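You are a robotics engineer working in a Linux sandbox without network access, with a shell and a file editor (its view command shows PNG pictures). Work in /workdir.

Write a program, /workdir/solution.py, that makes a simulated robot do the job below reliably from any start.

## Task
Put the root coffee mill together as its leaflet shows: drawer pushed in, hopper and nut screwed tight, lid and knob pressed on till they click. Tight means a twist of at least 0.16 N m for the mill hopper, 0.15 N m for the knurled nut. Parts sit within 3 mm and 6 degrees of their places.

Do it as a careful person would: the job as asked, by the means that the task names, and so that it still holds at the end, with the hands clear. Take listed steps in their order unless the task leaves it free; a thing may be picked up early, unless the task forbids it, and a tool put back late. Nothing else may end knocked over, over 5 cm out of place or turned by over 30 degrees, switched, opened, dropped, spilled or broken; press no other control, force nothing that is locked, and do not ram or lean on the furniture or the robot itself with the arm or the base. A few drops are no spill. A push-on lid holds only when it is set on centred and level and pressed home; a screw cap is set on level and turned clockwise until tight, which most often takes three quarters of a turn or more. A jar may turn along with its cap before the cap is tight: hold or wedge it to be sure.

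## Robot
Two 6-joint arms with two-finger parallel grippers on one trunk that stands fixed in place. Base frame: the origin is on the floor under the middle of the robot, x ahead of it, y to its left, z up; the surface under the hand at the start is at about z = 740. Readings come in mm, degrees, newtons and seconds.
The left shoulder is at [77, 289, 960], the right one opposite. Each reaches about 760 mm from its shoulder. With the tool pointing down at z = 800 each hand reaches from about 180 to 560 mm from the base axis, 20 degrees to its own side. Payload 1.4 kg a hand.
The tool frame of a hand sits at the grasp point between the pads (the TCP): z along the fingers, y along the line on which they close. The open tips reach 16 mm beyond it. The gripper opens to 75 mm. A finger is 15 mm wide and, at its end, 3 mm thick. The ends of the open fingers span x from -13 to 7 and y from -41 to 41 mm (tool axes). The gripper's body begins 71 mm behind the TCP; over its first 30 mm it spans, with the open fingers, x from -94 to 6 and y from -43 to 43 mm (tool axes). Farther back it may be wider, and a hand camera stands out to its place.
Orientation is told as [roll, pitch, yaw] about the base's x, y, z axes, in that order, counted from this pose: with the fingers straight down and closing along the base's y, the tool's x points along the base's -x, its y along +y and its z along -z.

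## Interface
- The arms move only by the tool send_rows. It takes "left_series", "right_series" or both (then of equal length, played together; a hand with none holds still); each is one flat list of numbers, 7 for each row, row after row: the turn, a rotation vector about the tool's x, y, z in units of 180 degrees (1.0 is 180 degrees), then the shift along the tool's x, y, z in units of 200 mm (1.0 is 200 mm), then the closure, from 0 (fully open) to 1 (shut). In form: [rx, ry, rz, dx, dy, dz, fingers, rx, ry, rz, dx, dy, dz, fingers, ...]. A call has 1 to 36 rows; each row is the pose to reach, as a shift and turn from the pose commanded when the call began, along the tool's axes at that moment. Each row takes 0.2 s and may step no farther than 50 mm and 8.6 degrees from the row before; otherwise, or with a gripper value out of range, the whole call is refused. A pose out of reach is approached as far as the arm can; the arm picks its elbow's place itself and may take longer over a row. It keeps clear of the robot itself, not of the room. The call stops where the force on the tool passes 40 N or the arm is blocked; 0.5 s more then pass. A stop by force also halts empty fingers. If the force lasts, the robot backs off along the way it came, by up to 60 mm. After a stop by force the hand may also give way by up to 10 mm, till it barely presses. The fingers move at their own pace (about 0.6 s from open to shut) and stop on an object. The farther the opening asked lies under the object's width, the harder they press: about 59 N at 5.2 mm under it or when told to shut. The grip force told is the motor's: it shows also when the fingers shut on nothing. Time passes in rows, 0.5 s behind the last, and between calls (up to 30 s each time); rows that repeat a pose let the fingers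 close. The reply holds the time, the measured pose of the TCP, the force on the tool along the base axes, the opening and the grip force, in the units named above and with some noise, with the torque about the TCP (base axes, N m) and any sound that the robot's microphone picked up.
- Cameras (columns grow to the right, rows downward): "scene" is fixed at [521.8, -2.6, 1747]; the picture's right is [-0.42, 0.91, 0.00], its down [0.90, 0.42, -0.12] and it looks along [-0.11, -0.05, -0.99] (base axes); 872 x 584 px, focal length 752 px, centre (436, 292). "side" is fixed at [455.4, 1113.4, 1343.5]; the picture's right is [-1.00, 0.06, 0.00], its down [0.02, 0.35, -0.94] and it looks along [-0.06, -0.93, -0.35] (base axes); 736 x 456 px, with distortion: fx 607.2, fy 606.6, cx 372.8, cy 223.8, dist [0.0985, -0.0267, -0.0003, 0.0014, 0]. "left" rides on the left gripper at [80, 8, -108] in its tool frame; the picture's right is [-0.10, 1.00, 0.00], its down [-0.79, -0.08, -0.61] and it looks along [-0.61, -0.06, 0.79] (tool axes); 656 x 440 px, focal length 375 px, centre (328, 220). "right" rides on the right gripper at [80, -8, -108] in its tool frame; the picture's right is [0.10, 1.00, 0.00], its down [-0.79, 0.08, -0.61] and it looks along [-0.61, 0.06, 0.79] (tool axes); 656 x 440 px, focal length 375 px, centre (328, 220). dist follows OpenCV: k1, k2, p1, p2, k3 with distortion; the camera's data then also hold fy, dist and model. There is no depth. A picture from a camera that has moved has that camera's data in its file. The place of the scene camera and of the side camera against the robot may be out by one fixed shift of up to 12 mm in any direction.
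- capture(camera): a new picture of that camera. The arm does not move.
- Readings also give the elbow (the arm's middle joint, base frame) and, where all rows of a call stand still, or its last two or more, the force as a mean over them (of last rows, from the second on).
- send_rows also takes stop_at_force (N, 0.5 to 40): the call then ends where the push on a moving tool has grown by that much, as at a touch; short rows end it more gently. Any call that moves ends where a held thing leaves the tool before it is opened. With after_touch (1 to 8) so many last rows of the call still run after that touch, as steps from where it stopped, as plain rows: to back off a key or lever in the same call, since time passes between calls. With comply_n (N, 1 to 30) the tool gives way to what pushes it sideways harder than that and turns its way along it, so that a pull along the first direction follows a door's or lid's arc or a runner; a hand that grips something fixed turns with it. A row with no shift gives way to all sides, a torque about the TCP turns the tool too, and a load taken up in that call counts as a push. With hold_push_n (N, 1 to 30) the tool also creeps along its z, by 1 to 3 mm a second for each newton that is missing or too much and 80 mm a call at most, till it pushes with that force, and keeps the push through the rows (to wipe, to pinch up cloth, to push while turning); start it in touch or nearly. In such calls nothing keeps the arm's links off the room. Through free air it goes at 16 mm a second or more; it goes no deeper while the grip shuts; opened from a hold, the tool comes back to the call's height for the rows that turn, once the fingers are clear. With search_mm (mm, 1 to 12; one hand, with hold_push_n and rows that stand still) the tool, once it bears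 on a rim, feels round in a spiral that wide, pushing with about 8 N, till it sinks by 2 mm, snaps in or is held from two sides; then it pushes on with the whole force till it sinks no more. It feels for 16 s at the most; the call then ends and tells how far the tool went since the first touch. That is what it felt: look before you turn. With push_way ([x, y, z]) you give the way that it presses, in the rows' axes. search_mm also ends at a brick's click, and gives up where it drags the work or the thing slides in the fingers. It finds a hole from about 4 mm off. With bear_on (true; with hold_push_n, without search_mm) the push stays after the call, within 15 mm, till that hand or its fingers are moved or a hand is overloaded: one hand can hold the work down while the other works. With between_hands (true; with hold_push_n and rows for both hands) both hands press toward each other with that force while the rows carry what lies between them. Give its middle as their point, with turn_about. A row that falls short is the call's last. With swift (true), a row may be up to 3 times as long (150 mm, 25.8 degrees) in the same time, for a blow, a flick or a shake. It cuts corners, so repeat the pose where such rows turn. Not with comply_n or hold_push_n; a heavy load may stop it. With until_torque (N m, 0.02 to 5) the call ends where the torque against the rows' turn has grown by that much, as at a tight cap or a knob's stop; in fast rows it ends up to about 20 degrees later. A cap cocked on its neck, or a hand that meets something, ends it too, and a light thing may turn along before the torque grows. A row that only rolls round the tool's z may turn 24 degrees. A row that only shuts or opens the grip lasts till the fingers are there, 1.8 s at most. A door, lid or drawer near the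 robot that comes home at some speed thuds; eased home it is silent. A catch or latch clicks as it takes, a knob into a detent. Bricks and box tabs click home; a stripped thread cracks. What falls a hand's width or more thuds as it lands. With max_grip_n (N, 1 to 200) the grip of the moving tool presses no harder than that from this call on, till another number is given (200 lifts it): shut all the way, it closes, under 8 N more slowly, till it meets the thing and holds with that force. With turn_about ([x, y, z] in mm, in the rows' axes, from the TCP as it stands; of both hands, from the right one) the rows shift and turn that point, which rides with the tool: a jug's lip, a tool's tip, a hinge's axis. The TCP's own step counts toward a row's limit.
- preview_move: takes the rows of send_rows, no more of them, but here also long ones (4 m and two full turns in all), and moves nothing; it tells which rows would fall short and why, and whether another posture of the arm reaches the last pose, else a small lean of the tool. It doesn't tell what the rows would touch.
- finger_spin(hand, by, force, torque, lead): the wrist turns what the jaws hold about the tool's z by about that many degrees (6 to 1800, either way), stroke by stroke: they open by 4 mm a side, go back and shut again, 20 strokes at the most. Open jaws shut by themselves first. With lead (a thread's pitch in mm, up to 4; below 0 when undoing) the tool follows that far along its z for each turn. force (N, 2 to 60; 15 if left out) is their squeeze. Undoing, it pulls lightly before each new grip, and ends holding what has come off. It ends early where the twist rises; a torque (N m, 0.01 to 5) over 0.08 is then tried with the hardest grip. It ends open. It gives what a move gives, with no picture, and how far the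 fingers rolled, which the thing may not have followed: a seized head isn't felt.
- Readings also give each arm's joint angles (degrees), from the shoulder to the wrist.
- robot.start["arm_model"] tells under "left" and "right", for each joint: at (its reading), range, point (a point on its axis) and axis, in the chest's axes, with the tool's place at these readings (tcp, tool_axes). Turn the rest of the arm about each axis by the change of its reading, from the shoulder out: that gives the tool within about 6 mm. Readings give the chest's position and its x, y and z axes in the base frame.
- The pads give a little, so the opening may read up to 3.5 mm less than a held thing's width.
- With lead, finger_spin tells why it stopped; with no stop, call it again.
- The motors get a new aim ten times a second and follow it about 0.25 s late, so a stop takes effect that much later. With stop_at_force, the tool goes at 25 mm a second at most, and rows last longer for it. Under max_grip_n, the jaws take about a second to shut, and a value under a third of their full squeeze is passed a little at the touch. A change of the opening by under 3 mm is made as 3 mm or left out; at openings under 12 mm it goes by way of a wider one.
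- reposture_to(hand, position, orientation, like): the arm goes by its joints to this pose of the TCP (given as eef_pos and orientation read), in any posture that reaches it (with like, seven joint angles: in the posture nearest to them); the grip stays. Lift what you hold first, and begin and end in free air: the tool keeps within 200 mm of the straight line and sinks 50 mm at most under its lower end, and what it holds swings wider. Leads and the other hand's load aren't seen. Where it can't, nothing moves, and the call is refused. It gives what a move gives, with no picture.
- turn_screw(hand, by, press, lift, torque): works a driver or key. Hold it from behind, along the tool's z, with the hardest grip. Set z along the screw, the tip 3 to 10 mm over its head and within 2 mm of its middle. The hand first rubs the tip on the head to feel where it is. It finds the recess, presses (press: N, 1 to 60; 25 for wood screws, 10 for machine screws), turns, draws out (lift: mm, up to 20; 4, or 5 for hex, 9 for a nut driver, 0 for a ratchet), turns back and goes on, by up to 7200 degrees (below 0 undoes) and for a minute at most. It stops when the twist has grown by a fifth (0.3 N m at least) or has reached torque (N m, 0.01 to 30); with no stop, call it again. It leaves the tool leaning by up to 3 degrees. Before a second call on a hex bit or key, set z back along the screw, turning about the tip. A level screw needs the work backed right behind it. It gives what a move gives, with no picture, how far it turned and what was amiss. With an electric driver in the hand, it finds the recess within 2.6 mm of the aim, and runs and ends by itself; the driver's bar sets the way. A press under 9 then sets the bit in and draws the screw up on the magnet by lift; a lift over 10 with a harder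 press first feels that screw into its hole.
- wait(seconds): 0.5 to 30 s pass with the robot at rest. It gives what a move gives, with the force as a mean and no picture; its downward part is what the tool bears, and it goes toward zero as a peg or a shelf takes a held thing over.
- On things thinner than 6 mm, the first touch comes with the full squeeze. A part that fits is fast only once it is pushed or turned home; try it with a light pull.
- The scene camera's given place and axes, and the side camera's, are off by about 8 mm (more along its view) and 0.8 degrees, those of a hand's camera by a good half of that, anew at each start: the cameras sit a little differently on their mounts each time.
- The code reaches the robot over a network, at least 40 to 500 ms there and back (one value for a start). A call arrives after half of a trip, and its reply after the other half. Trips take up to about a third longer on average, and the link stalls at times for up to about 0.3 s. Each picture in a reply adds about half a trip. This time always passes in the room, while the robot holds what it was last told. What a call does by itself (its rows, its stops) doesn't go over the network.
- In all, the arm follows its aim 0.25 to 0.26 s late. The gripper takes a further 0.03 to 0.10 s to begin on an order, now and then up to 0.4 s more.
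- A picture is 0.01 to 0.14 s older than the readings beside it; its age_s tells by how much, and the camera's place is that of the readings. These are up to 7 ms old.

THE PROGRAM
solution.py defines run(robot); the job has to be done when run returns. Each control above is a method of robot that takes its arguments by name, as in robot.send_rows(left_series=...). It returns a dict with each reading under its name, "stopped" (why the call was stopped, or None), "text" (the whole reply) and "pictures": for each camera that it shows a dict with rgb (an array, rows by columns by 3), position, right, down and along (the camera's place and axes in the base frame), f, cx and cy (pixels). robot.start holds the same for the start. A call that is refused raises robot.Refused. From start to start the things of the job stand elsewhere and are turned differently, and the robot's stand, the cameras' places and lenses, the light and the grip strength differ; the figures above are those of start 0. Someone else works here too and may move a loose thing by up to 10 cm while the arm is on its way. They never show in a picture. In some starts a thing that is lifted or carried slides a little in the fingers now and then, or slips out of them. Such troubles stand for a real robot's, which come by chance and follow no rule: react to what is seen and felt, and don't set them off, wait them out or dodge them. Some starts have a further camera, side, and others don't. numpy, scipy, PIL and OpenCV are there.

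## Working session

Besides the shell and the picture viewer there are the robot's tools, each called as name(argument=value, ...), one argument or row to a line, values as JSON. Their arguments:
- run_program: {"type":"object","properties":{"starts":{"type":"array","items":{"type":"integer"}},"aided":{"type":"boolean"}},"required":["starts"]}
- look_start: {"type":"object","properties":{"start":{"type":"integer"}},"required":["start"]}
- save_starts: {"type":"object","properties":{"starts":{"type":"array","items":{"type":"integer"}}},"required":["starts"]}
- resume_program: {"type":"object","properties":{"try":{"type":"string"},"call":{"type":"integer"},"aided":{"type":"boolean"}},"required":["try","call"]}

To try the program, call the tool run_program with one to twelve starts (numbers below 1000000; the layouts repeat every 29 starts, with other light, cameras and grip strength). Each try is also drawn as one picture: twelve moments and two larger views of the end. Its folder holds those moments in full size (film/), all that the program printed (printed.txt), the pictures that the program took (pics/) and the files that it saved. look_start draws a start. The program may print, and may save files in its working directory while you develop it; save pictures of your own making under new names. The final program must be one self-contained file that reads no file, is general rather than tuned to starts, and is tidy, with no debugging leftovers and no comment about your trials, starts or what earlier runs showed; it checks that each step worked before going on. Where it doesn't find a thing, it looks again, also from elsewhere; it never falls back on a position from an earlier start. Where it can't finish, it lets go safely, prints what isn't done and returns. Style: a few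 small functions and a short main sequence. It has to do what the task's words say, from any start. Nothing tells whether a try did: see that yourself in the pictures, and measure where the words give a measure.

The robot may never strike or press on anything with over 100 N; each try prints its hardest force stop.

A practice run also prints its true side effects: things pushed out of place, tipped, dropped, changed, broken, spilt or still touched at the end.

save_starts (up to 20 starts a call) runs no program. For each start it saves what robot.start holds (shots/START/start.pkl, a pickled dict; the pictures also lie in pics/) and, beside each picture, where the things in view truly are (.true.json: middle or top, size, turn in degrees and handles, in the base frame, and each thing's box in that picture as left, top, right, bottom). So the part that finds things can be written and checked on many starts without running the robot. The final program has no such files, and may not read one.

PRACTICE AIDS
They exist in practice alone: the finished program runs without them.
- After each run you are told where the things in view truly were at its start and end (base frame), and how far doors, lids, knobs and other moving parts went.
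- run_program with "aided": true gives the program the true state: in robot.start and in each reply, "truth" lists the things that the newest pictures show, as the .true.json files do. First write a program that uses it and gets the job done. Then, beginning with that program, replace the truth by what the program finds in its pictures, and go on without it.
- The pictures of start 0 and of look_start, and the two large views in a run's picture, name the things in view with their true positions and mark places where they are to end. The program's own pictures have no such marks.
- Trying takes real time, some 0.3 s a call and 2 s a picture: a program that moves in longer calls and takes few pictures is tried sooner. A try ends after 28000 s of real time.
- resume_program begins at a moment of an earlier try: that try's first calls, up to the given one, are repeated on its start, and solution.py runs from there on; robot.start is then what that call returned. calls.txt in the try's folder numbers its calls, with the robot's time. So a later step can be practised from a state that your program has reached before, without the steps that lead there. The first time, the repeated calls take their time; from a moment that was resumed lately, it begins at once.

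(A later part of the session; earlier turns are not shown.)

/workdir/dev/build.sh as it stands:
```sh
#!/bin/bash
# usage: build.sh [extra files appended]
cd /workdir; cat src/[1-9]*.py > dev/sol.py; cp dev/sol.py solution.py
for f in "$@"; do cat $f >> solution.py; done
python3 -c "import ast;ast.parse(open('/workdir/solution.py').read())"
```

```bash
cd /workdir; cat src/7_hands.py
```

```text
# ---------------------------------------------------------------- looking, taking and carrying

PARK = {'left': np.array([75.0, -10, 95, 80, 0, 0]), 'right': np.array([-75.0, -10, 95, 80, 0, 0])}
FIXED = spread(0.05, 0.05, 0.05, 0.05, 0.05, 0.05)
FIRM_GRIP, SLID_GRIP = spread(1, 0.5, 1, 0.4, 1.3, 0.4), spread(3, 0.7, 3, 1, 5, 1.5)
ON_MILL = {'drawer': spread(4, 0.5, 0.5, 0.1, 0.1, 0.5), 'crank': spread(0.4, 0.4, 2, 1, 3, 3),
           'spindle': spread(0.5, 0.5, 3, 1, 1, 3), 'knob': spread(2, 2, 3, 1, 1, 0.01)}


class Hands:
    """Both arms at the bench; one works while the other is parked."""

    def __init__(self, robot):
        self.robot, self.arms = robot, [Arm(robot, side) for side in SHOULDER]
        self.arms[0].other, self.arms[1].other = self.arms[::-1]
        for arm in self.arms:
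            arm.calibrate_camera()
            arm.follow([arm.raised(arm.pose, [1070 - arm.pose[2, 3]])[0], PARK[arm.side]], speed=40)
        self.arm, self.clicked = self.arms[0], set()
        self.held = self.carry = self.gripped = self.in_hand = self.origin = None
        overview = self.overview()
        self.bench = Bench(overview, find_mill([overview] + [View(robot.start['pictures'][side]) for side in SHOULDER]))
        self.planner = Planner(self.bench, self.arms)
        for arm in self.arms:
            self.align(arm)

    def travel(self, goal):
        load = apply(self.in_hand, corners_of(SHAPES[self.held])) if self.held else np.zeros((0, 3))
        self.arm.follow(self.planner.route(self.arm, goal, load))

    def park(self):
        if abs(self.arm.q - PARK[self.arm.side]).max() > 8:
            self.travel(self.arm.pose_at(PARK[self.arm.side]))

    def use(self, arm):
        if arm is not self.arm and self.arm is not self.bench.guard:
            self.park()
        self.arm = arm

    def withdraw(self):
        """Parks the working arm, then the one that stands guard."""
        if self.bench.guard:
            self.use(self.bench.guard)
            self.bench.guard = None
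        self.park()
        for arm in self.arms:
            if arm.closure > 0.9:
                arm.set_gap(40)

    def overview(self):
        return View(self.robot.capture(camera='scene')['pictures']['scene'])

    def survey(self):
        self.withdraw()
        self.bench.update(self.overview())

    def look_at(self, target, distance, without=(), side=0):
        """A view of a point with the hand camera; the mill, where it shows, corrects the arm's errors."""
        self.travel(self.planner.viewpoint(self.arm, target, distance, without, side))
        view = self.arm.look()
        self.see_mill(view, unsure=without)
        return view

    def align(self, arm):
        """Lets an arm learn its errors from two views of the mill, and with them where the robot stands."""
        bench, seen = self.bench, 0
        self.use(arm)
        for distance, side in ((300, 0), (200, 0), (300, 30), (200, -30), (250, 60)):
            self.travel(self.planner.viewpoint(arm, bench.mill[:3, 3] + 60 * UP, distance, ['mill'], side))
            seen += self.see_mill_anew(arm.look())
            if seen == 2:
                bench.trunk = shift_by((arm.pose - forward(arm.side, arm.q))[:3, 3]) @ TRUNK_POSE
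                return
        raise Trouble(f'the {arm.side} camera does not see the mill')

    def in_view(self, without):
        """What may hide things from the camera."""
        held = [(SHAPES[self.held], self.arm.pose @ self.in_hand)] if self.held else []
        return held + list(self.bench.things([*without, 'trunk', 'leaflet']).values())

    def see_mill(self, view, guess=None, unsure=()):
        """Corrects the arm's errors by the mill and those of its parts whose place is sure."""
        bench, turning = self.bench, ['knob'] if self.held == 'knob' else ['crank', 'knob']
        sure = [name for name in bench.fitted if name not in (*unsure, *turning)]
        others = self.in_view(['mill', *sure])
        return self.arm.observe(view, bench.assembly(sure), bench.mill, FIXED, others, guess) is not None

    def see_mill_anew(self, view):
        """As see_mill, for an arm that may be far from where it is thought to be: the mill's colours lead to it."""
        mill, others = self.bench.mill, self.in_view(['mill'])
        guesses = [mill] + [likeness(view, MILL_BLOCK, mill @ spin('z', turn), 70, False)[1] for turn in (-6, 0, 6)]
        doubt = self.arm.doubt_of(mill) + FIXED
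        return self.see_mill(view, max((fit(view, BODY, guess, doubt, others) for guess in guesses), key=merit).pose)

    def see_fitted(self, name, view=None):
        """Measures a part on the mill; tells whether it is seen there. The crank may have swung a little."""
        arm, bench = self.arm, self.bench
        if view is None:
            view = arm.look()
            self.see_mill(view, unsure=[name])
        shape, pose, others = SHAPES[name], bench.fitted[name], self.in_view([name])
        if name == 'crank':
            level = upright(*pose[:3, 3], yaw_of(pose))
            turned = [level @ spin('z', turn) @ spin('y', dip) for turn in range(-12, 13, 3) for dip in (-7, 0, 7)]
            pose = max(turned, key=lambda option: confirmed(view, shape, option, others))
        pose = arm.observe(view, shape, pose, ON_MILL.get(name, spread(0.6, 0.6, 3, 1, 1, 0.01)), others)
        if pose is not None:
            bench.fitted[name] = pose
        return pose is not None

    def see_crank(self):
        """Finds with the scene camera how far the crank is turned from the leaflet's direction."""
        bench, riders = self.bench, [name for name in ('crank', 'knob') if name in self.bench.fitted]
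        self.withdraw()
        view, axis = self.overview(), shift_by(bench.home('crank')[:3, 3])
        mill = bench.assembly([name for name in bench.fitted if name not in riders])
        view.pose = bench.mill @ inv(fit(view, mill, bench.mill, spread(2, 2, 1, 0.3, 0.3, 1.5)).pose) @ view.pose
        shape = [Placed(SHAPES[name], inv(HOMES['crank']) @ HOMES[name]) for name in riders]
        others = self.in_view(riders)
        guesses, colours = axis @ yaws(360, 2), view.colours()
        bar = view.pixels(apply(guesses, [(x, y, 7) for x in range(30, 60, 2) for y in (-3, 0, 3)]))
        iron = view.sample(colours['iron'] + colours['dark'], bar).mean(1)
        scores = iron * [confirmed(view, shape, pose, others) for pose in guesses]
        found = max((fit(view, shape, pose, spread(1, 1, 1, 0.5, 2, 2), others)
                     for pose in guesses[np.argsort(-scores)[:3]]), key=merit)
        if found.support < 0.2:
            raise Trouble('the crank is not seen')
        for name in riders:
            bench.fitted[name] = axis @ spin('z', yaw_of(found.pose)) if name == 'crank' else bench.home(name)
        return wrap(yaw_of(found.pose) - yaw_of(bench.mill @ HOMES['crank']))

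    def see_part(self, name, view, radius=0):
        """Measures where a loose part is, seeking it first within the radius; tells whether it is there."""
        bench = self.bench
        shape, pose, colours = SHAPES[name], bench.loose[name], SHAPES[name]
        in_block = name == 'spindle' and stands(pose)
        if in_block:
            shape, colours = BLOCK + [Placed(shape, IN_BLOCK)], SPINDLE_IN_BLOCK
            pose = upright(*pose[:2, 3], yaw=yaw_of(pose))
        others = self.in_view([name, 'block'] if in_block else [name])
        if radius:
            turns = yaws(PERIOD.get(name) if stands(pose) else None) @ pose
            more = range(-45, 45, 15) if in_block else (0, 180) if len(turns) > 1 else ()
            guesses, middle = [pose], [middle_of(colours)]
            for score, match in search(view, colours, apply(pose, middle)[0], radius, turns)[:1]:
                options = np.array([pose] + [spin('z', turn) @ match for turn in more])
                guesses += list(resting(colours, apply(match, middle)[0], options)) * (score > 0.3)
            found = max((fit(view, shape, guess, on_table(name, guess, 4, 6), others) for guess in guesses), key=merit)
            if len(guesses) == 1 and (found.support < 0.42 or found.count < 60):
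                return False
            pose = found.pose
        elif len(edges_in_view(view, shape, pose, others)) < 40:
            return True
        pose = self.arm.observe(view, shape, pose, on_table(name, pose, 3, 3), others)
        if pose is None or in_block and radius and not holds_spindle(view, pose):
            return False
        bench.put(name, pose)
        return True

    def inspect(self, name):
        """Looks at a loose part from near; tells whether it is about where it was thought to be."""
        bench, before = self.bench, self.bench.loose[name]
        seen = self.see_part(name, self.look_at(centre(name, before) * (1, 1, 0) + (TABLE + 12) * UP, 190, [name]), 40)
        if not seen:
            self.arm.mishaps.append(self.arm.pose)
            self.survey()
            if bench.stayed(name, before):
                bench.doubtful.add(name)
        return seen and bench.stayed(name, before)

    def examine(self, name, guess):
        """Tells from two sides how a doubtful part lies near a guess; True if it is there."""
        bench, place = self.bench, centre(name, guess)
        bench.loose[name] = guess
        self.use(self.planner.nearest_arm(place))
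        self.arm.set_gap(75)
        view = self.look_at(place, 190, [name], -30)
        if name == 'spindle' and stands(guess) and self.see_part(name, view, 40):
            return True
        found = bench.sightings(view, name, place, 40)
        if not found:
            return False
        place = centre(name, found[0])
        options = rank(name, view, likely_stances(name, view, place), self.in_view([name]), 9, name in bench.touched)[:10]
        bench.loose[name] = options[0][1]
        view = self.look_at(place, 190, [name], 30)
        _, pose, support = rank(name, view, options, self.in_view([name]), 3, name in bench.touched)[0]
        colours = likeness(view, SHAPES[name], pose, 2)[0]
        if support < 0.22 or colours < 0.3 or support + colours < 0.7:
            return False
        bench.put(name, pose)
        return True

    def sweep(self, name):
        """Where a doubtful part may be: in the scene picture, at its last place, or as the hand cameras see the table."""
        bench, last = self.bench, self.bench.loose.get(name)
        self.survey()
        if last is not None:
            yield from bench.sightings(bench.overview, name, last[:2, 3], 130)
            yield last
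        yield from bench.sightings(bench.overview, name, bench.mill[:2, 3], 440)
        places = bench.hiding_places((bench.mill if last is None else last)[:3, 3])
        for _ in range(8):
            target, places = places[0], places[norm(places - places[0], axis=1) > 40]
            bench.loose.pop(name, None)
            self.use(self.planner.nearest_arm(target))
            with suppress(OutOfReach):
                view = self.look_at(target, 260)
                covered = hidden(places, view.pose[:3, 3], self.in_view([]))
                places = places[~view.sees(places) | covered | (norm(places - target, axis=1) > 130)]
                yield from bench.sightings(view, name, target, 130)
            if not len(places):
                return

    def seek(self, name):
        """Looks for a part on the table; tells whether it is found."""
        bench, tried = self.bench, []
        bench.doubtful.add(name)
        for guess in self.sweep(name):
            if all(norm(centre(name, guess) - place) > 15 for place in tried):
                tried.append(centre(name, guess))
                with suppress(OutOfReach):
                    if self.examine(name, guess):
                        return True
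        bench.loose.pop(name, None)
        bench.doubtful.remove(name)
        return False

    def clear_doubts(self, needed):
        """Seeks the parts that have fallen, were moved or have not been seen."""
        bench = self.bench
        for name in sorted(bench.doubtful | {needed} - set(bench.loose)):
            self.seek(name)
        if needed not in bench.loose:
            raise Trouble(f'the {needed} was not found')

    def fit_held(self, view, in_hand, slack):
        """Fits the held part; slack is how it may have moved, in tool axes."""
        follow = to_vector(inv(in_hand) @ np.array([from_vector(step) for step in np.eye(6)]) @ in_hand).T
        follow[5] *= self.held in KEYED
        doubt = follow @ slack @ follow.T + FIXED
        return fit(view, SHAPES[self.held], self.arm.pose @ in_hand, doubt, self.in_view([])[1:])

    def see_held(self, view):
        """Measures how the part sits in the fingers, where it may have slid or tipped."""
        found, slid = (self.fit_held(view, self.gripped, slack) for slack in (FIRM_GRIP, SLID_GRIP))
        if max(found.support, slid.support) < 0.45:
            drops = np.arange(3, min(corners_of(SHAPES[self.held])[:, 2].max() - self.carry.hold.tip, 45), 6)
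            guesses = [shift(z=10) @ spin('y', tip) @ shift(z=-10) @ self.gripped @ shift(z=-drop)
                       for drop in drops for tip in (-10, 0, 10)]
            slid = max([slid] + [self.fit_held(view, guess, SLID_GRIP) for guess in guesses], key=lambda f: f.support)
        if slid.support > max(found.support + max(0.06, 0.8 / np.sqrt(slid.count + 1)), 0.36):
            found, self.gripped = slid, inv(self.arm.pose) @ slid.pose
        if found.support < 0.27:
            raise Trouble(f'the {self.held} has shifted in the fingers')
        self.in_hand = inv(self.arm.pose) @ found.pose

    def grip(self, name, hold, force=200):
        self.arm.set_gap(0, max_grip_n=force)
        if not -5.5 < self.arm.gap - hold.width < (2.5 if hold.fits else 9):
            raise Trouble(f'the fingers missed the {name}')

    def hold(self, carry, pose):
        """Shuts the fingers on a part that is at this pose."""
        self.in_hand = self.gripped = inv(self.arm.pose) @ pose
        self.grip(carry.name, carry.hold)
        self.held, self.carry = carry.name, carry

    def descend(self, carry):
        """Lowers the hand to a part on the table by sight; tells whether the part is still there."""
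        arm, bench, name = self.arm, self.bench, carry.name
        arm.set_gap(carry.hold.opening)
        tool = bench.loose[name] @ carry.tool
        above = np.clip(apply(bench.loose[name], corners_of(SHAPES[name]))[:, 2].max() - tool[2, 3] + 23, 20, 30)
        clear = self.planner.headroom(arm, tool, above)
        self.travel(arm.pose_at(arm.raised(tool, [clear], 0)[0]))
        if clear > above:
            self.see_mill(arm.look())
            arm.lift(above, tool)
        for approach in (lambda goal: arm.move(shift(z=4) @ goal), lambda goal: arm.settle(goal, (1.5, 1.5, 1.5))):
            view = arm.look()
            self.see_mill(view)
            if not self.see_part(name, view):
                arm.lift(clear, tool)
                return False
            approach(bench.loose[name] @ carry.tool)
        bench.doubtful.add(name)
        bench.touched.add(name)
        return True

    def drag(self, carry):
        """Draws a ring along the table by its hole."""
        arm, loose = self.arm, self.bench.loose
        path = arm.joints_for(shift_by(np.linspace((0, 0, 0), (carry.goal - loose[carry.name])[:3, 3], 20)) @ arm.pose)
        path = np.vstack([path[[0] * 4], path])
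        arm.play(path + sag(path) + arm.preload(-7 * UP) + arm.tremor(len(path)) / 2)
        loose[carry.name] = carry.goal
        arm.relax()
        arm.lift(self.planner.headroom(arm, arm.pose, 25))

    def take(self, carry):
        """Grips the part between the fingers and lifts it clear."""
        arm, bench, name = self.arm, self.bench, carry.name
        self.origin = shift_by(carry.hold.aside * arm.pose[:3, 1] * (1, 1, 0)) @ bench.loose[name]
        self.hold(carry, self.origin)
        del bench.loose[name]
        bench.doubtful.remove(name)
        tool = arm.pose
        for _ in range(3):
            missing = self.origin[2, 3] + 25 - (arm.pose @ self.in_hand)[2, 3]
            if missing > 7:
                arm.lift((arm.pose - tool)[2, 3] + missing, tool)
                if carry.fits:
                    self.see_held(arm.look())
        clear = self.planner.headroom(arm, tool, 25)
        if clear > 25:
            arm.lift(max(clear, (arm.pose - tool)[2, 3]), tool)

    def carry_to(self, goal):
        self.travel(goal @ inv(self.in_hand))

    def locate(self):
        """Measures the held part against the mill and gives its pose in the mill's frame."""
        view = self.arm.look()
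        self.see_mill(view)
        self.see_held(view)
        return inv(self.bench.mill) @ self.arm.pose @ self.in_hand

    def line_up(self, goal, within):
        """Brings the held part to a pose at the mill, by sight."""
        for _ in range(6):
            self.locate()
            if self.arm.is_at(goal, within, self.in_hand):
                break
            self.arm.move(goal, self.in_hand)

    def release(self):
        """Opens the fingers and tells where the part was left."""
        pose = self.arm.pose @ self.in_hand
        self.arm.relax()
        self.arm.set_gap(replace(self.carry.hold, aside=0).opening)
        self.held = None
        return pose

    def put_down(self, goal):
        """Leaves the held part on the table; if it was not upright, it has to be sought again."""
        name, arm, bench = self.held, self.arm, self.bench
        self.carry_to(shift(z=20) @ goal)
        with suppress(Trouble):
            arm.follow(arm.raised(goal @ inv(self.in_hand), np.linspace(16, -2, 5), 0), speed=8, free=False)
        bench.put(name, self.release())
        if tilt_of(goal) > 1 or not stands(self.origin):
            bench.doubtful.add(name)
        arm.lift(25)

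    def back_off(self, height):
        """Lifts the hand; where it hangs on something, it first draws it away from the trunk or its camera from the mill."""
        arm = self.arm
        try:
            arm.lift(height)
        except Trouble:
            away = ((arm.pose @ arm.mount) - self.bench.mill)[:3, 3] * (1, 1, 0)
            away = np.array([1, 0, 0]) if arm.pose[0, 3] < 270 else away
            arm.follow([arm.joints_for(shift_by(20 * away / norm(away)) @ arm.pose).clip(*arm.limits)], 8)
            arm.lift(height)

    def recover(self):
        """Puts back what is still held, withdraws and looks anew."""
        arm, bench, name = self.arm, self.bench, self.held
        pose = arm.pose @ self.in_hand if name else None
        if name and arm.gap > 2:
            local = inv(bench.mill) @ pose
            if name == 'drawer' and local[0, 3] < 105 and abs(local[1, 3]) < 20 and local[2, 3] < 30:
                arm.move(shift(*(108 - local[0, 3]) * bench.mill[:3, 0]) @ arm.pose)
            self.back_off(max(ARRIVAL.get(name, OVER_SPINDLE) - local[2, 3], 5) if norm(local[:2, 3]) < 80 else 25)
            goals = self.origin @ twins(name if stands(self.origin) else 'drawer')
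            cost = self.planner.rate_held(name, arm, self.carry.hold, goals @ inv(self.in_hand))
            self.put_down(goals[cost.argmin()])
        else:
            self.held = None
            arm.set_gap(max(min(arm.gap + 14, 75), 75 * (1 - arm.closure)))
            self.back_off(self.planner.headroom(arm, arm.pose, 30))
        if name:
            bench.loose.setdefault(name, resting(SHAPES[name], centre(name, pose), pose))
            bench.doubtful.add(name)
        self.survey()
```

```bash
cd /workdir; cat src/8_job.py; cat dev/log.py
```

```text
# ---------------------------------------------------------------- the steps of the job

# Heights over the table at which a part can catch on its way down, and last the one at which it rests.
LEDGES = {'spindle': (80, 64.2), 'burr': (88, 82), 'hopper': (86.5,), 'lid': (167.7, 163, 154.9, 148.8, 126.5),
          'spacer': (167.7, 159.6, 153.5, 142.7), 'crank': (167.7, 159.6, 152.8), 'nut': (167,), 'knob': (178.5, 164.5)}
# Where to try next when it has caught: along and across the line of sight, and turned.
SEEKING = [(0, 0, 0), (0, 0, 0), (1, 0, 5), (-1, 0, -5), (0, 1, 0), (0, -1, 0), (2, 0, 10), (-2, 0, -10),
           (1, 1, 5), (-1, -1, -5), (1, -1, 0), (-1, 1, 0)]
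SPINDLE_TOP = [Round('steel', (80, 89.3), (6, 6), 't')] + SHAPES['spindle'][3:]
SNUG, TIGHT = 0.2, 0.26    # N m beyond the wrist's own friction
SQUEEZE = {'hopper': 20, 'nut': 200}


def at_height(pose, height):
    return shift(z=TABLE + height - pose[2, 3]) @ pose


def fetch(hands, name):
    """Takes a part and brings it before its seat, having set aside what is in the way."""
    for _ in range(12):
        hands.clear_doubts(name)
        carry = hands.planner.next_carry(name)
        hands.use(carry.arm)
        if not (hands.inspect(carry.name) and hands.descend(carry)):
            continue
        if not carry.hold.opening:
            hands.drag(carry)
            continue
        hands.take(carry)
        if carry.fits:
            return hands.carry_to(shift_by(hands.planner.seats(name)[1]) @ carry.goal)
        hands.put_down(carry.goal)
    raise Trouble(f'the way for the {name} could not be cleared')


def sink(hands, aim, ledges):
    """Lowers the held part past ledge after ledge, leaning on it where it catches. Gives its height in the end."""
    for ledge in ledges:
        passed = ledge + 4 if ledge == ledges[-1] else ledge - 2.5
        height = (hands.arm.pose @ hands.in_hand)[2, 3] - TABLE
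        if height > passed or ledge == ledges[-1]:
            hands.arm.move(at_height(aim, ledge - 5), hands.in_hand, speed=2.5, free=False)
            height = hands.locate()[2, 3]
        if height > passed:
            hands.arm.lean(-6 * UP, hands.in_hand)
            height = hands.locate()[2, 3]
        if height > passed:
            break
    return height


def lower(hands, name):
    """Lets the held part down onto its seat; where it catches, lifts it and tries a little aside."""
    arm, ledges, beyond = hands.arm, np.array(LEDGES[name]), 0.0

    def goal():
        return upright(*hands.bench.home(name)[:3, 3], yaw_of(hands.carry.goal))

    if name == 'knob':
        hands.see_fitted('crank')
    height = hands.locate()[2, 3]
    for level in (OVER_SPINDLE - 3, ledges[0] + 12):
        if height > level + 2 and level > ledges[0] + 10:
            hands.line_up(at_height(goal(), level), (2.5, 5, 2))
    for along, across, turn in SEEKING:
        ledges = ledges[min((ledges > height + 2.5).sum(), len(ledges) - 1):]
        outside = ledges[0] == LEDGES[name][0]
        sight = goal()[:3, 3] - (arm.pose @ arm.mount)[:3, 3]
        step, turn = (1.7, 0) if outside else (0.9, turn * (name == 'crank'))
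        aside = apply(spin('z', bearing(sight)), [(step * along - beyond, step * across, 0)])[0]
        aim = shift_by(aside) @ goal() @ spin('z', turn)
        hands.line_up(at_height(aim, ledges[0] + 7), (0.9, 4, 1.2))
        height = sink(hands, aim, ledges)
        if height < min(ledges[-1] + 4, ledges[-2:].mean() if len(ledges) > 1 else np.inf):
            return
        if abs(height - LEDGES[name][0]) < 2.5:
            beyond = np.clip(0.7 * (height - ledges[0]) * norm(sight[:2]) / max(-sight[2], 50), -1.5, 1.5)
        arm.move(at_height(aim, ARRIVAL[name] if name == 'knob' else height + 7), hands.in_hand, speed=4)
        if name == 'knob':
            hands.see_fitted('crank')
            height = ARRIVAL[name]
    raise Trouble(f'the {name} does not go on')


def leave(hands, name):
    """Lets a part go on the mill and lifts the hand off it."""
    if hands.held:
        pose = hands.bench.fitted[name] = hands.release()
        if name != 'drawer':
            pose[:2, 3] = hands.bench.home(name)[:2, 3]
    hands.arm.lift(35)


def check(hands, name):
    """Looks whether a part is home, from up to three places. A click counts unless the pictures gainsay it."""
    bench, home, seen = hands.bench, hands.bench.home(name), False
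    target = home[:3, 3] + corners_of(SHAPES[name])[:, 2].max() * UP + (name == 'drawer') * 33 * home[:3, 0]
    for side in (None, 0, 40):
        if hands.see_fitted(name, None if side is None else hands.look_at(target, 160, [name], side)):
            seen, pose = True, bench.fitted[name]
            miss = abs(pose[2, 3] - home[2, 3]) - 1.5 if name in hands.clicked else norm(pose[:3, 3] - home[:3, 3])
            if miss < (2 if side is None else 2.5) and tilt_of(pose) < (12 if name == 'crank' else 5):
                if name != 'crank':
                    bench.fitted[name] = upright(*home[:3, 3], yaw_of(home if name == 'drawer' else pose))
                return
    if not seen and name in hands.clicked:
        return
    if not seen and hands.seek(name):
        del bench.fitted[name]
    hands.clicked.discard(name)
    raise Trouble(f'the {name} is not home')


def reach(hands, name, tool, hold):
    """Brings the open hand around a part on the mill; tool is the TCP pose from its base, in the room's axes."""
    arm, fitted = hands.arm, hands.bench.fitted
    arm.set_gap(hold.opening)
    hands.travel(shift_by(fitted[name][:3, 3] + 25 * UP) @ tool)
    hands.see_fitted(name)
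    arm.move(shift_by(fitted[name][:3, 3]) @ tool)
    hands.see_fitted(name)
    arm.settle(shift_by(fitted[name][:3, 3]) @ tool, (2, 2.5, 2))


def bring(hands, name):
    """Has a part in hand on its seat: fetches it, or takes hold again where an earlier go left it."""
    bench = hands.bench
    if name in bench.fitted:
        carry = hands.planner.regrip(name)
        hands.use(carry.arm)
        reach(hands, name, spin('z', yaw_of(carry.goal)) @ carry.tool, carry.hold)
        hands.hold(carry, upright(*bench.fitted[name][:3, 3], yaw_of(carry.goal)))
        del bench.fitted[name]
    else:
        fetch(hands, name)
    lower(hands, name)


def set_on(hands, name):
    bring(hands, name)
    leave(hands, name)
    check(hands, name)


def read_square(hands, name):
    """Finds how the spindle's square is turned, from three sides."""
    pose, scores = hands.bench.fitted[name], 0
    hands.use(hands.planner.nearest_arm(pose[:3, 3]))
    options = pose @ yaws(90, 5)
    for side in (-45, 0, 45):
        view = hands.look_at(pose[:3, 3] + 93 * UP, 130, [name], side)
        fits = [fit(view, SPINDLE_TOP, option, spread(0.7, 0.7, 0.7, 0.05, 0.05, 1)) for option in options]
        scores += np.array([(found.support - 0.2) * found.count for found in fits])
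    hands.bench.fitted[name] = options[np.argmax(2 * scores + np.roll(scores, 1) + np.roll(scores, -1))]


def set_crank(hands, name):
    if name not in hands.bench.fitted:
        read_square(hands, 'spindle')
    set_on(hands, name)


def press(hands, name):
    """Presses the held part down and eases off, harder each time; gives up where it yields without a click."""
    arm, clicks = hands.arm, hands.arm.clicks
    arm.relax()
    rest, place, newton, eased = arm.command, arm.pose @ hands.in_hand, arm.preload(-UP, hands.in_hand), 0
    for force in (4, 8, 14, 20, 25, 30, 35, 40, 45):
        forces, eased = np.interp(range(1, 29), (0, 17, 19, 28), (eased, force, force, min(force, 8))), min(force, 8)
        if arm.play(rest + np.outer(forces, newton)):
            return
        if arm.clicks > clicks or norm(difference(arm.pose @ hands.in_hand, place)[:3]) > 11:
            break
    arm.play(np.linspace(arm.command, rest, 5)[1:])


def press_on(hands, name):
    """Sets a part on and presses it till it clicks."""
    if name not in hands.clicked:
        clicks = hands.arm.clicks
        bring(hands, name)
        if hands.arm.clicks == clicks:
            press(hands, name)
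        if hands.arm.clicks == clicks:
            raise Trouble(f'the {name} does not click')
        hands.clicked.add(name)
        leave(hands, name)
    if name == 'knob':
        hands.see_crank()
    check(hands, name)


def enter(hands, goal):
    """Brings the drawer's back end into the mill; where it strikes the front, aims a little to the other side."""
    mill, aside = hands.bench.mill, np.zeros(3)
    goal = inv(mill) @ goal
    for _ in range(10):
        hands.line_up(mill @ shift_by(aside + (52, 0, 0)) @ goal, (1.2, 1.5, 0.8))
        hands.arm.move(mill @ shift_by(aside + (36, 0, 0)) @ goal, hands.in_hand, speed=3, free=False)
        miss = (hands.locate() - goal)[:3, 3]
        if miss[0] < 41:
            return
        aside -= np.clip(miss / 2, -1.2, 1.2) * (0, 1, 1)
    raise Trouble('the drawer does not go in')


def slide_in(hands, name):
    """Slides the drawer in as far as the grip allows, then pushes it home with the fingertips."""
    bench, home, out = hands.bench, hands.bench.home(name), hands.bench.mill[:3, 0]
    if name not in bench.fitted:
        fetch(hands, name)
        enter(hands, hands.carry.goal)
        hands.arm.move(shift(z=-1.5) @ hands.carry.goal, hands.in_hand, speed=5, free=False)
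        hands.locate()
        leave(hands, name)
    arm, tool = hands.planner.drawer_push()
    hands.use(arm)
    arm.set_gap(30)
    hands.travel(shift_by(((bench.fitted[name] - home)[:3, 3] @ out + 14) * out) @ tool)
    hands.see_mill(arm.look(), unsure=[name])
    arm.move(shift_by(-2 * out) @ tool, speed=4, free=False)
    rest = arm.command
    arm.play(np.linspace(rest, rest + arm.preload(-7 * out, FINGERTIP), 7)[1:])
    arm.play(np.linspace(arm.command, rest, 5)[1:])
    arm.move(shift_by(25 * out) @ tool)
    bench.fitted[name] = home
    hands.travel(hands.planner.viewpoint(arm, apply(bench.mill, [(52, 0, 35)])[0], 170, [name]))
    check(hands, name)


def turning(hands, angle, step):
    """Commands that turn the hand about the spindle, bearing lightly down."""
    arm = hands.arm
    turns = hands.bench.about_axis(np.linspace(0, angle, int(abs(angle) / step) + 2)[1:])
    path = arm.joints_for(turns @ arm.pose)
    return path + sag(path) + arm.preload(-4 * UP)


def twist(hands, angle):
    """Turns what the fingers hold; tells whether its resistance ended the stroke."""
    aims = turning(hands, angle, 5)
    return bool(hands.arm.play([*aims, aims[-1] - hands.arm.preload(-4 * UP)], until_torque=SNUG))


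def pull_tight(hands, angle, friction):
    """Turns on in small steps; tells whether the twist got high enough, three times in a row or once by far."""
    arm, twists, tight = hands.arm, [0, 0], False
    for aim in turning(hands, angle, 3):
        stopped = arm.play([aim])
        twists.append(arm.twist - friction)
        tight = max(np.mean(twists[-3:]), twists[-1] - 0.08) > TIGHT
        if stopped or tight:
            break
    arm.relax()
    return tight


def tighten(hands, name, stroke):
    """Screws a cap down stroke by stroke, and pulls it tight once it resists."""
    arm, hold, bench, home = stroke.arm, HOLDS[name][0], hands.bench, hands.bench.home(name)
    snug, frictions = False, [0.12]
    hands.use(arm)
    reach(hands, name, spin('z', yaw_of(home)) @ stroke.tool, hold)
    for _ in range(int(3600 / stroke.angle)):
        hands.grip(name, hold, SQUEEZE[name])
        above = bench.fitted[name][2, 3] - home[2, 3]
        tight = snug and pull_tight(hands, -stroke.angle, np.median(frictions))
        snug = not snug and twist(hands, -stroke.angle) and above < 2.5
        if above > 2.5 and not arm.cut_short:
            frictions.append(arm.twist)
        arm.set_gap(hold.opening)
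        if tight and above < 1.8:
            return leave(hands, name)
        if bench.guard:
            bench.guard.settle(stroke.stop, (5, 4, 4))
        grip = shift(z=max(above - 1.5, -0.5)) @ home @ stroke.tool
        arm.move(grip, speed=30)
        if not hands.see_fitted(name):
            raise Trouble(f'the {name} is not seen')
        arm.settle(grip, (2.5, 2.3, 3))
    raise Trouble(f'the {name} does not screw down')


def start_thread(hands, name):
    """Sets a cap on and gives it its first part of a turn."""
    if name not in hands.bench.fitted:
        bring(hands, name)
        twist(hands, -FIRST_STROKE)
        leave(hands, name)


def screw_hopper(hands, name):
    start_thread(hands, name)
    tighten(hands, name, hands.planner.stroke(name))
    check(hands, name)


def screw_nut(hands, name):
    """The spindle turns along with the nut, so the other hand stops the crank meanwhile."""
    start_thread(hands, name)
    hands.see_crank()
    stroke = hands.planner.crank_stop()
    guard, stop = stroke.arm.other, stroke.stop
    hands.use(guard)
    guard.set_gap(0)
    hands.travel(shift(z=30) @ stop)
    hands.see_mill(guard.look(), unsure=[name])
    guard.move(stop)
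    hands.see_mill(guard.look(), unsure=[name])
    guard.settle(stop, (3, 3, 3))
    hands.bench.guard = guard
    tighten(hands, name, stroke)
    check(hands, name)
    hands.withdraw()


def turn_crank(hands, direction):
    """Turns the crank by the tight nut to a direction, counted from the leaflet's."""
    hold = HOLDS['nut'][0]
    for _ in range(10):
        angle = wrap(direction - hands.see_crank())
        if abs(angle) < 3:
            return
        stroke = hands.planner.stroke('nut')
        angle = np.clip(angle, -stroke.angle, stroke.angle)
        hands.use(stroke.arm)
        reach(hands, 'nut', spin('z', yaw_of(hands.bench.mill) - (stroke.angle + angle) / 2) @ stroke.tool, hold)
        hands.grip('nut', hold, SQUEEZE['nut'])
        twist(hands, angle)
        hands.arm.set_gap(hold.opening)
        leave(hands, 'nut')
    raise Trouble('the crank does not turn to its place')


def press_knob(hands, name):
    if name not in hands.bench.fitted:
        hands.clear_doubts(name)
        turn_crank(hands, hands.planner.handy_crank_direction())
    press_on(hands, name)


def aim_crank(hands, name):
    turn_crank(hands, 0)


STEPS = [(slide_in, 'drawer'), (set_on, 'spindle'), (set_on, 'burr'), (screw_hopper, 'hopper'), (press_on, 'lid'),
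         (set_on, 'spacer'), (set_crank, 'crank'), (screw_nut, 'nut'), (press_knob, 'knob'), (aim_crank, 'crank')]


def attempt(hands, step, name):
    """Does a step; after a trouble it recovers and tries again. Tells whether the step is done."""
    troubles = Counter()
    while sum(troubles.values()) < 14 and max(troubles.values(), default=0) < 5:
        try:
            if troubles:
                hands.recover()
            step(hands, name)
            return True
        except (Trouble, hands.robot.Refused) as trouble:
            print(f'Trouble with the {name}: {trouble}')
            troubles[str(trouble)] += 1
            hands.arm.mishaps.append(hands.arm.pose)
    return False


def let_go(hands, _):
    if hands.held:
        hands.recover()
    hands.withdraw()


def run(robot):
    try:
        hands = Hands(robot)
    except Trouble as trouble:
        print('Nothing is done:', trouble)
        return
    left = list(STEPS)
    while left and attempt(hands, *left[0]):
        del left[0]
    attempt(hands, let_go, 'hands')
    print('Not done: ' + ', '.join(dict.fromkeys(name for _, name in left)) if left else 'The mill is put together.')


import pickle as _pk, time as _time, os as _os, sys as _sys
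np.set_printoptions(precision=1, suppress=True, linewidth=170)
_CAP = [3800]; _DBG = open('dbg.txt', 'w'); _ROBOT = []; _H = []
def dbg(*a):
    print(f'[{_ROBOT[0].n}]', *a, file=_DBG, flush=True)
class _Log:
    def __init__(s, robot):
        s._r = robot; s.start = robot.start; s.Refused = robot.Refused; s.n = 0; s.t = 0; s.wall = {}; s.t0 = _time.time()
        s._f = open('log.pkl', 'wb'); s._put('start', {}, robot.start); _ROBOT.append(s)
    def _put(s, name, kw, out):
        o = dict(out); s.last = out
        o['pictures'] = {c: {k: (v if k != 'rgb' else cv2.imencode('.jpg', np.ascontiguousarray(v[..., ::-1]), [cv2.IMWRITE_JPEG_QUALITY, 96, cv2.IMWRITE_JPEG_SAMPLING_FACTOR, cv2.IMWRITE_JPEG_SAMPLING_FACTOR_444])[1].tobytes()) for k, v in p.items()} for c, p in out.get('pictures', {}).items()}
        _pk.dump((name, kw, o), s._f); s._f.flush()
    def __getattr__(s, name):
        fn = getattr(s._r, name)
        def call(**kw):
            t0 = _time.time(); out = fn(**kw); s.wall[name] = s.wall.get(name, 0) + _time.time() - t0; s.n += 1; s._put(name, kw, out); s.t = out.get('t', s.t)
            if s.t > _CAP[0]: raise RuntimeError('time cap')
            extra = {k: str(v)[:110] for k, v in out.items() if k not in ('text', 't', 'pictures', 'truth') and not k.startswith(('left', 'right', 'chest', 'stopped in')) and v is not None}
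            extra.pop('stops so far', 0)
            if name != 'capture' and 'out of reach' in out['text']: extra['reach'] = out['text'][out['text'].index('out of reach'):][40:170]
            if name != 'capture' and extra: dbg('EVENT', extra)
            return out
        return call
_QUIET = []; _fit = fit; _FITS = open('fits.pkl', 'wb')
def fit(view, shape, guess, doubt, others=()):
    f = _fit(view, shape, guess, doubt, others)
    if _QUIET: _QUIET.append((view, shape, guess, doubt, others, f)); return f
    return _note(view, shape, guess, doubt, others, f)
def _note(view, shape, guess, doubt, others, f):
    name = next((n for n, s in SHAPES.items() if s is shape), 'fingers' if isinstance(shape, np.ndarray) else 'mill' if shape[0] is BODY[0] else 'other')
    px = [view.pixels(apply(p, e[:, :3])) if len(e) else np.zeros((0, 2)) for p in (guess, f.pose) for e in [edges_in_view(view, shape, p, others)]]
    _pk.dump(dict(n=_ROBOT[0].n, name=name, px=px, support=f.support, count=f.count, view=view.pose, guess=guess, pose=f.pose, doubt=doubt, certainty=f.certainty, others=[([(type(s).__name__, vars(s)) for s in sh if not isinstance(s, Placed)], p) for sh, p in others], placed=[(next(n for n in SHAPES if SHAPES[n] is s.shape), s.pose) for s in shape if isinstance(s, Placed)]), _FITS); _FITS.flush()
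    if not _QUIET: dbg(f'  fit {name} s={f.support:.2f} n={f.count} d={difference(f.pose, guess)}')
    return f
_held = Hands.see_held
def _sh(self, view):
    _QUIET.append(0); before = self.gripped
    try: return _held(self, view)
    finally:
        Q = _QUIET[1:]; _QUIET.clear()
        slid = max(Q[1:] or Q, key=lambda q: q[-1].support)
        _note(*(Q[0] if self.gripped is before else slid))
        if self.gripped is not before or slid[-1].support > Q[0][-1].support + 0.03: dbg('  SLID' if self.gripped is not before else '  (wide)', f'{Q[0][-1].support:.2f} {slid[-1].support:.2f}', difference(slid[-1].pose, Q[0][2]))
Hands.see_held = _sh
def _short(p): return 'None' if p is None else f'{p[:3,3]} {to_vector(inv(spin("z",yaw_of(p)))@p)[3:5]} yaw {yaw_of(p):.1f}'
def _wrap(owner, name, before=None, after=None):
    fn = owner[name] if isinstance(owner, dict) else getattr(owner, name)
    def traced(*a, **k):
        if before: before(*a, **k)
        r = fn(*a, **k)
        if after: after(r, *a, **k)
        return r
    traced.__name__ = name
    owner.__setitem__(name, traced) if isinstance(owner, dict) else setattr(owner, name, traced)
def _say(n): return lambda *a, **k: dbg(f't={_ROBOT[0].t:.0f}', n, *[x for x in a if isinstance(x, (str, int, float))])
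for _n in ('descend', 'drag', 'take', 'put_down', 'survey', 'recover'): _wrap(Hands, _n, _say(_n))
for _n in ('lower', 'leave', 'check', 'reach'): _wrap(globals(), _n, _say(_n))
_lag = lambda a: a.command - a.rest
_wrap(Hands, 'locate', after=lambda p, h: dbg('   AT', _short(p), 'gap', h.arm.gap, 'lag', _lag(h.arm)))
_wrap(Hands, 'see_fitted', after=lambda p, h, name, *a, **k: dbg('   SEEN', name, _short(inv(h.bench.mill) @ h.bench.fitted[name] if p else None)))
_wrap(Hands, 'examine', after=lambda r, h, name, g: dbg('   EXAM', name, r, centre(name, g), '->', centre(name, h.bench.loose[name]), 'tilt', round(tilt_of(h.bench.loose[name]))))
_wrap(Hands, 'inspect', after=lambda r, h, name: r or dbg('   INSPECT', name, r))
_wrap(Hands, 'survey', after=lambda r, h: dbg('   DOUBTFUL', h.bench.doubtful))
_wrap(Arm, 'lean', lambda *a: dbg('   LEAN'))
_wrap(globals(), 'read_square', after=lambda r, h, n: dbg('   SQUARE', wrap(yaw_of(inv(h.bench.mill) @ h.bench.fitted[n]), 90)))
_wrap(globals(), 'turn_crank', lambda h, d: dbg('turn_crank', d))
_wrap(Hands, 'see_crank', after=lambda r, h: dbg('   CRANK', round(r, 1)))
_wrap(Planner, 'next_carry', after=lambda c, *a: dbg('CARRY', c.name, c.arm.side, 'pitch', *(round(np.degrees(np.arctan2(-(p @ c.tool)[2, 0], -(p @ c.tool)[2, 2]))) for p in (a[0].bench.loose[c.name], c.goal)), 'cost', round(c.cost, 1), 'tip', round(c.hold.tip), *(('sweep', c.hold.aside) if c.hold.aside else ()), 'SEAT' if c.fits else ('aside', c.goal[:2, 3], round(tilt_of(c.goal)))))
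_wrap(globals(), 'tighten', lambda h, n, s: dbg(f't={_ROBOT[0].t:.0f} tighten', s.arm.side, round(tilt_of(s.tool @ DOWN)), s.angle, round(s.cost, 1)))
def _tw(r, h, *a):
    a, g = h.arm, h.bench.guard
    dbg('   TWIST', r, 'T', 100 * np.array(a.reply[a.side + '_ft_torque']), 'F', a.reply[a.side + '_contact_force'], 'lag', _lag(a), 'gap', a.gap, *(('guard', _lag(g)) if g else ()))
_wrap(globals(), 'twist', after=_tw)
_follow = Arm.follow
def _f(self, path, *a, **k):
    q0 = self.q; _follow(self, path, *a, **k)
    dbg('  follow', self.side[0], int(abs(path[-1] - q0).max()), 'miss', spin('z', -self.q[0])[:3, :3] @ difference(self.pose, self.pose_at(path[-1]))[:3], '' if k.get('free', a[1] if len(a) > 1 else True) else 'contact')
Arm.follow = _f
def _pl(r, arm, *a, **k):
    if _sys._getframe(2).f_code.co_name == 'press': dbg('   PRESS', _short(inv(_H[0].bench.mill) @ arm.pose @ _H[0].in_hand), 'F', arm.reply[arm.side + '_contact_force'])
    if _sys._getframe(2).f_code.co_name == 'pull_tight': dbg('   PULL', arm.twist, 'yaw', round(yaw_of(arm.pose), 1))
_wrap(Arm, 'play', after=_pl)
Trouble.__init__ = lambda s, *a: (Exception.__init__(s, *a), dbg('TROUBLE', *a))[0]
_wrap(globals(), 'attempt', lambda h, step, name: (_H.append(h), save(h, f'{([s[0].__name__ + s[1] for s in STEPS] + [step.__name__ + name]).index(step.__name__ + name)}'), dbg(f't={_ROBOT[0].t:.0f} STEP', step.__name__, name)))
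_run = run
def run(robot):
    try: return _run(_Log(robot))
    finally: dbg(f't={_ROBOT[0].t:.0f} END cpu', round(_time.process_time()), 'wall', round(_time.time() - _ROBOT[0].t0))
def save(h, tag):
    b = dict(vars(h.bench)); ov = b.pop('overview'); b['guard'] = None; c = h.carry
    d = dict(arms=[{k: v for k, v in vars(a).items() if k not in ('robot', 'reply', 'other')} for a in h.arms], bench=b, ov=(ov.rgb.astype(np.uint8), ov.focal, ov.centre, ov.pose),
             hands={k: v for k, v in vars(h).items() if k not in ('robot', 'arms', 'arm', 'bench', 'planner', 'carry')}, arm=h.arms.index(h.arm), n=_ROBOT[0].n,
             carry=c and dict(vars(c), arm=h.arms.index(c.arm), hold=vars(c.hold)))
    _pk.dump(d, open(f'ck_{tag}.pkl', 'wb'))
def load(robot, folder, tag):
    d = _pk.load(open(f'/workdir/runs/{folder}/ck_{tag}.pkl', 'rb')); h = Hands.__new__(Hands); vars(h).update(d['hands']); h.robot = robot; h.arms = []
    for s in d['arms']:
        a = Arm.__new__(Arm); vars(a).update(s); a.robot = robot; a.reply = robot.start; h.arms.append(a); vars(a).setdefault('caution', np.zeros(6))
    h.arms[0].other, h.arms[1].other = h.arms[::-1]; d['bench'].setdefault('trunk', TRUNK_POSE); d['bench'].setdefault('touched', set())
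    h.bench = Bench.__new__(Bench); vars(h.bench).update(d['bench']); rgb, f, c, pose = d['ov']
    h.bench.overview = View(dict(rgb=rgb, f=f, cx=c[0] + .5, cy=c[1] + .5), pose); h.planner = Planner(h.bench, h.arms); h.arm = h.arms[d['arm']]
    c = d['carry']; h.carry = c and Carry(**dict(c, arm=h.arms[c['arm']], hold=Hold(**c['hold']))); _H.append(h)
    return h
```

```bash
cd /workdir; dev/build.sh; cat dev/dry.py dev/fake.py dev/tdet.py; ls shots | tr '\n' ' '
```

```text
"""dry.py starts: the planner alone through the whole job"""
from tplan import *
import os
pit=lambda T:np.degrees(np.arctan2(-T[2,0],-T[2,2]))
for s in map(int,sys.argv[1:]):
    if not os.path.exists(f'/workdir/shots/{s}/bench.pkl'): continue
    b,P=bench(s); t0=time.time(); out=f'{s:2d} {b.mill[0,3]:.0f},{b.mill[1,3]:.0f},{yaw_of(b.mill):.0f}'; rnd=np.random.default_rng(s)
    for n in SHAPES:
        try:
            if n=='knob':
                d=P.handy_crank_direction(); out+=f' | dir {d}'; b.fitted['crank']=b.about_axis(d)@b.mill@HOMES['crank']
            for k in range(6):
                c=P.next_carry(n); e=min(c.arm.joints_for(p@c.tool)[2] for p in (b.loose[c.name],c.goal))
                if not c.fits or c.cost>8 or e<40 or n=='knob': out+=f' | {c.name[:4]}{"" if c.fits else "~"} {c.arm.side[0]}{pit(c.goal@c.tool):.0f} c{c.cost:.0f} e{e:.0f}'
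                if not c.fits: b.put(c.name,c.goal)
                else: break
        except Trouble as e: out+=' | !!'+str(e)
        del b.loose[n]; b.fitted[n]=b.home(n) if n!='crank' else c.goal
        if n=='spindle': b.fitted[n]=b.fitted[n]@spin('z',rnd.uniform(0,90))
        try:
            if n=='drawer': P.drawer_push()
            if n=='hopper': P.stroke(n)
            if n=='nut': P.stroke(n); b.fitted['crank']=b.fitted['crank']@spin('z',-45); P.crank_stop()
        except Trouble as e: out+=' | !!'+str(e)
    print(out,f'{time.time()-t0:.0f}s',flush=True)
"""fake.py start [part:roll:dip ...]: the program against a kinematic stand-in with stubbed vision; catches crashes"""
import sys,os,pickle,types; sys.path.insert(0,'/workdir/dev'); os.makedirs('/tmp/fake',exist_ok=True); os.chdir('/tmp/fake')
G={'__name__':'fake'}; exec(compile(open('/workdir/dev/sol.py').read(),'/workdir/dev/sol.py','exec'),G); globals().update({k:v for k,v in G.items() if k[:2]!='__'})
s=int(sys.argv[1]); SLIP={a.split(':')[0]:list(map(float,a.split(':')[1:])) for a in sys.argv[2:]}
st=pickle.load(open(f'/workdir/shots/{s}/start.pkl','rb')); mill,leaf,T,vp=pickle.load(open(f'/workdir/shots/{s}/bench.pkl','rb')); H=[]; rnd=np.random.default_rng(s+len(str(SLIP)))
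callers=lambda:[f.f_code.co_name for f in iter((lambda F=[sys._getframe()]:(F.append(F[-1].f_back),F[-1])[1]),None)]
class R:
    class Refused(Exception): pass
    def __init__(s): s.start=st; s.state=dict(st); s.state.pop('arm_model'); s.pose={d:forward(d,Arm(s,d).q) for d in SHOULDER}; s.t=0
    def capture(s,camera): return dict(s.state,pictures={camera:st['pictures'][camera]},heard=None,stopped=None)
    def send_rows(s,**k):
        d='left' if 'left_series' in k else 'right'; rows=np.reshape(k[d+'_series'],(-1,7)); r=rows[-1]; C=callers(); h=H[0] if H else None; s.t+=0.2*len(rows)+0.8
        s.pose[d]=s.pose[d]@from_vector(np.r_[r[3:6]*200,r[:3]*180]); q=inverse(d,s.pose[d]); g=1 if d=='right' else -1
        o=s.state; o[d+'_joint angles']=np.insert((q-(0,0,0,0,90*g,0))*(g,1,1,1,-g,g),2,0); o[d+'_eef_pos']=s.pose[d][:3,3]; o.update(stopped=None,text='',heard=None,t=s.t,pictures={}); o[d+'_ft_torque']=[0,0,0.5*('pull_tight' in C)]
        if 'grip' in C:
            f=sys._getframe()
            while f.f_code.co_name!='grip': f=f.f_back
            o[d+'_finger_gap']=f.f_locals['hold'].width-1
        elif 'set_gap' in C: o[d+'_finger_gap']=75*(1-r[6])
        if 'press' in C: o['heard']='snap'
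        if 'twist' in C and 'tighten' in C: o['stopped']='torque'
        if h and h.held in SLIP and 'carry_to' in C:
            n=h.held; roll,dip=SLIP.pop(n); o.update(stopped='left the tool'); o[d+'_finger_gap']=0
            TRUE[n]=resting(SHAPES[n],h.origin[:2,3]+(60*(n=='spindle'),0)+rnd.normal(0,12,2),spin('z',rnd.uniform(0,360))@spin('x',roll)@spin('y',dip))
        return dict(o)
TRUE={}
G['fit']=lambda view,shape,guess,doubt,others=():Fit(guess,np.eye(6)*100,0.6,200)
G['confirmed']=lambda view,shape,pose,others:-abs(wrap(yaw_of(pose)-yaw_of(H[0].bench.fitted['crank'])))-tilt_of(pose)
G['teeth']=lambda *a:0; Bench.has_changed=lambda *a:True
G['likeness']=lambda view,shape,pose,slack,level=True:(0.5,pose)
G['search']=lambda view,shape,near,radius,turns,claimed=0:[(0.6,p) for n,p in TRUE.items() if SHAPES[n] is shape] or [(0.6,resting(shape,near,turns[0]) if shape is not MILL_FROM_ABOVE else mill)]
G['find_leaflet']=lambda *a:leaf
def survey(b,names):
    for n in names: b.put(n,b.loose.get(n,T[n]))
Bench.survey=survey
def see_crank(h):
    h.withdraw(); b=h.bench
    if 'knob' in b.fitted: b.fitted['knob']=b.home('knob')
    return wrap(yaw_of(b.fitted['crank'])-yaw_of(b.mill@HOMES['crank']))
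Hands.see_crank=see_crank
def after(owner,name,fn):
    old=owner[name] if isinstance(owner,dict) else getattr(owner,name)
    def new(*a,**k): r=old(*a,**k); fn(r,*a,**k); return r
    new.__name__=name; owner.__setitem__(name,new) if isinstance(owner,dict) else setattr(owner,name,new)
after(Hands,'__init__',lambda r,h,robot:H.append(h))
after(Hands,'overview',lambda v,h:setattr(v,'pose',vp))
def ex(r,h,n,g):
    if not r: return
    p=TRUE.pop(n,g); t=tilt_of(p)
    if 0<t<50 and n!='spindle': p=upright(*centre(n,p)[:2],yaw=yaw_of(p))
    elif n in KEYED: p=resting(SHAPES[n],centre(n,p),max(stances(n),key=lambda o:np.trace((inv(o)@p)[:3,:3])))
    elif t>1: p=resting(SHAPES[n],centre(n,p),spin('z',bearing(p[:3,2]))@spin('y',180 if t>150 else 95 if n=='spindle' else 90))
    h.bench.put(n,p)
after(Hands,'examine',ex)
def lv(r,h,n):
    b=h.bench
    if n!='drawer': b.fitted[n]=upright(*b.home(n)[:3,3],yaw_of(b.fitted[n]))
after(G,'leave',lv)
def tw(r,h,a):
    if 'turn_crank' in callers(): h.bench.fitted['crank']=h.bench.about_axis(a)@h.bench.fitted['crank']
after(G,'twist',tw)
exec(open('/workdir/dev/log.py').read(),G); G['run'](R())
import sys,json,time; sys.path.insert(0,'/workdir/dev')
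from sol import *; import rd,pickle
NM={'drawer':'mill drawer','spindle':'burr spindle','burr':'ring burr','hopper':'mill hopper','lid':'hopper lid','spacer':'spacer ring','crank':'mill crank','nut':'knurled nut','knob':'crank knob'}
def tpose(t,n):
    T=upright(*t['centre'][:2],yaw=t['yaw'])
    return T@shift(-32) if n=='crank' else T@spin('z',-90) if n=='drawer' else T
def truth(s):
    T={}
    for c in ('scene','side','left','right'):
        for t in json.load(open(f'/workdir/shots/{s}/pics/000_{c}.true.json'))['things']: T.setdefault(t['name'],t)
    return {n:tpose(T[m],n) for n,m in NM.items()}
if __name__=='__main__':
  for s in map(int,sys.argv[1:]):
    st=pickle.load(open(f'/workdir/shots/{s}/start.pkl','rb')); v=View(st['pictures']['scene']); t0=time.time(); T=truth(s)
    try: b=Bench(v)
    except Trouble as e: print(s,e); continue
    f=b.survey(v,list(SHAPES)); off=np.median([(T[n]-b.loose[n])[:2,3] for n in f],0)
    out=f'{s:2d} off {off.round()} '
    for n in NM:
        if n not in f: out+=f'|{n[:3]} --'; continue
        e=norm((T[n]-b.loose[n])[:2,3]-off); out+=f'|{n[:3]} {f[n]:.2f} {e:.0f}'+('!!' if e>12 else '')+(f' {wrap(yaw_of(b.loose[n])-yaw_of(T[n]),PERIOD[n]):.0f}' if n in PERIOD else '')
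    print(out,f'{time.time()-t0:.0f}s',flush=True)
    b.mill=shift(*off)@b.mill; b.leaflet=shift(*off)@b.leaflet; b.overview.pose=shift(*off)@b.overview.pose
    for n in T: b.put(n,T[n])
    im=st['pictures']['scene']['rgb'].copy(); cv2.polylines(im,[v.pixels(apply(b.leaflet,[(0,-210,0),(0,210,0),(0,210,320),(0,-210,320)])).astype(np.int32)],True,(255,0,255),2); cv2.imwrite(f'/tmp/l{s}.png',im[...,::-1])
    pickle.dump((b.mill,b.leaflet,T,v.pose),open(f'/workdir/shots/{s}/bench.pkl','wb'))
0 1 10 11 12 13 14 15 16 17 18 19 2 20 21 22 23 24 25 26 27 28 3 4 5 6 7 8 9 
```

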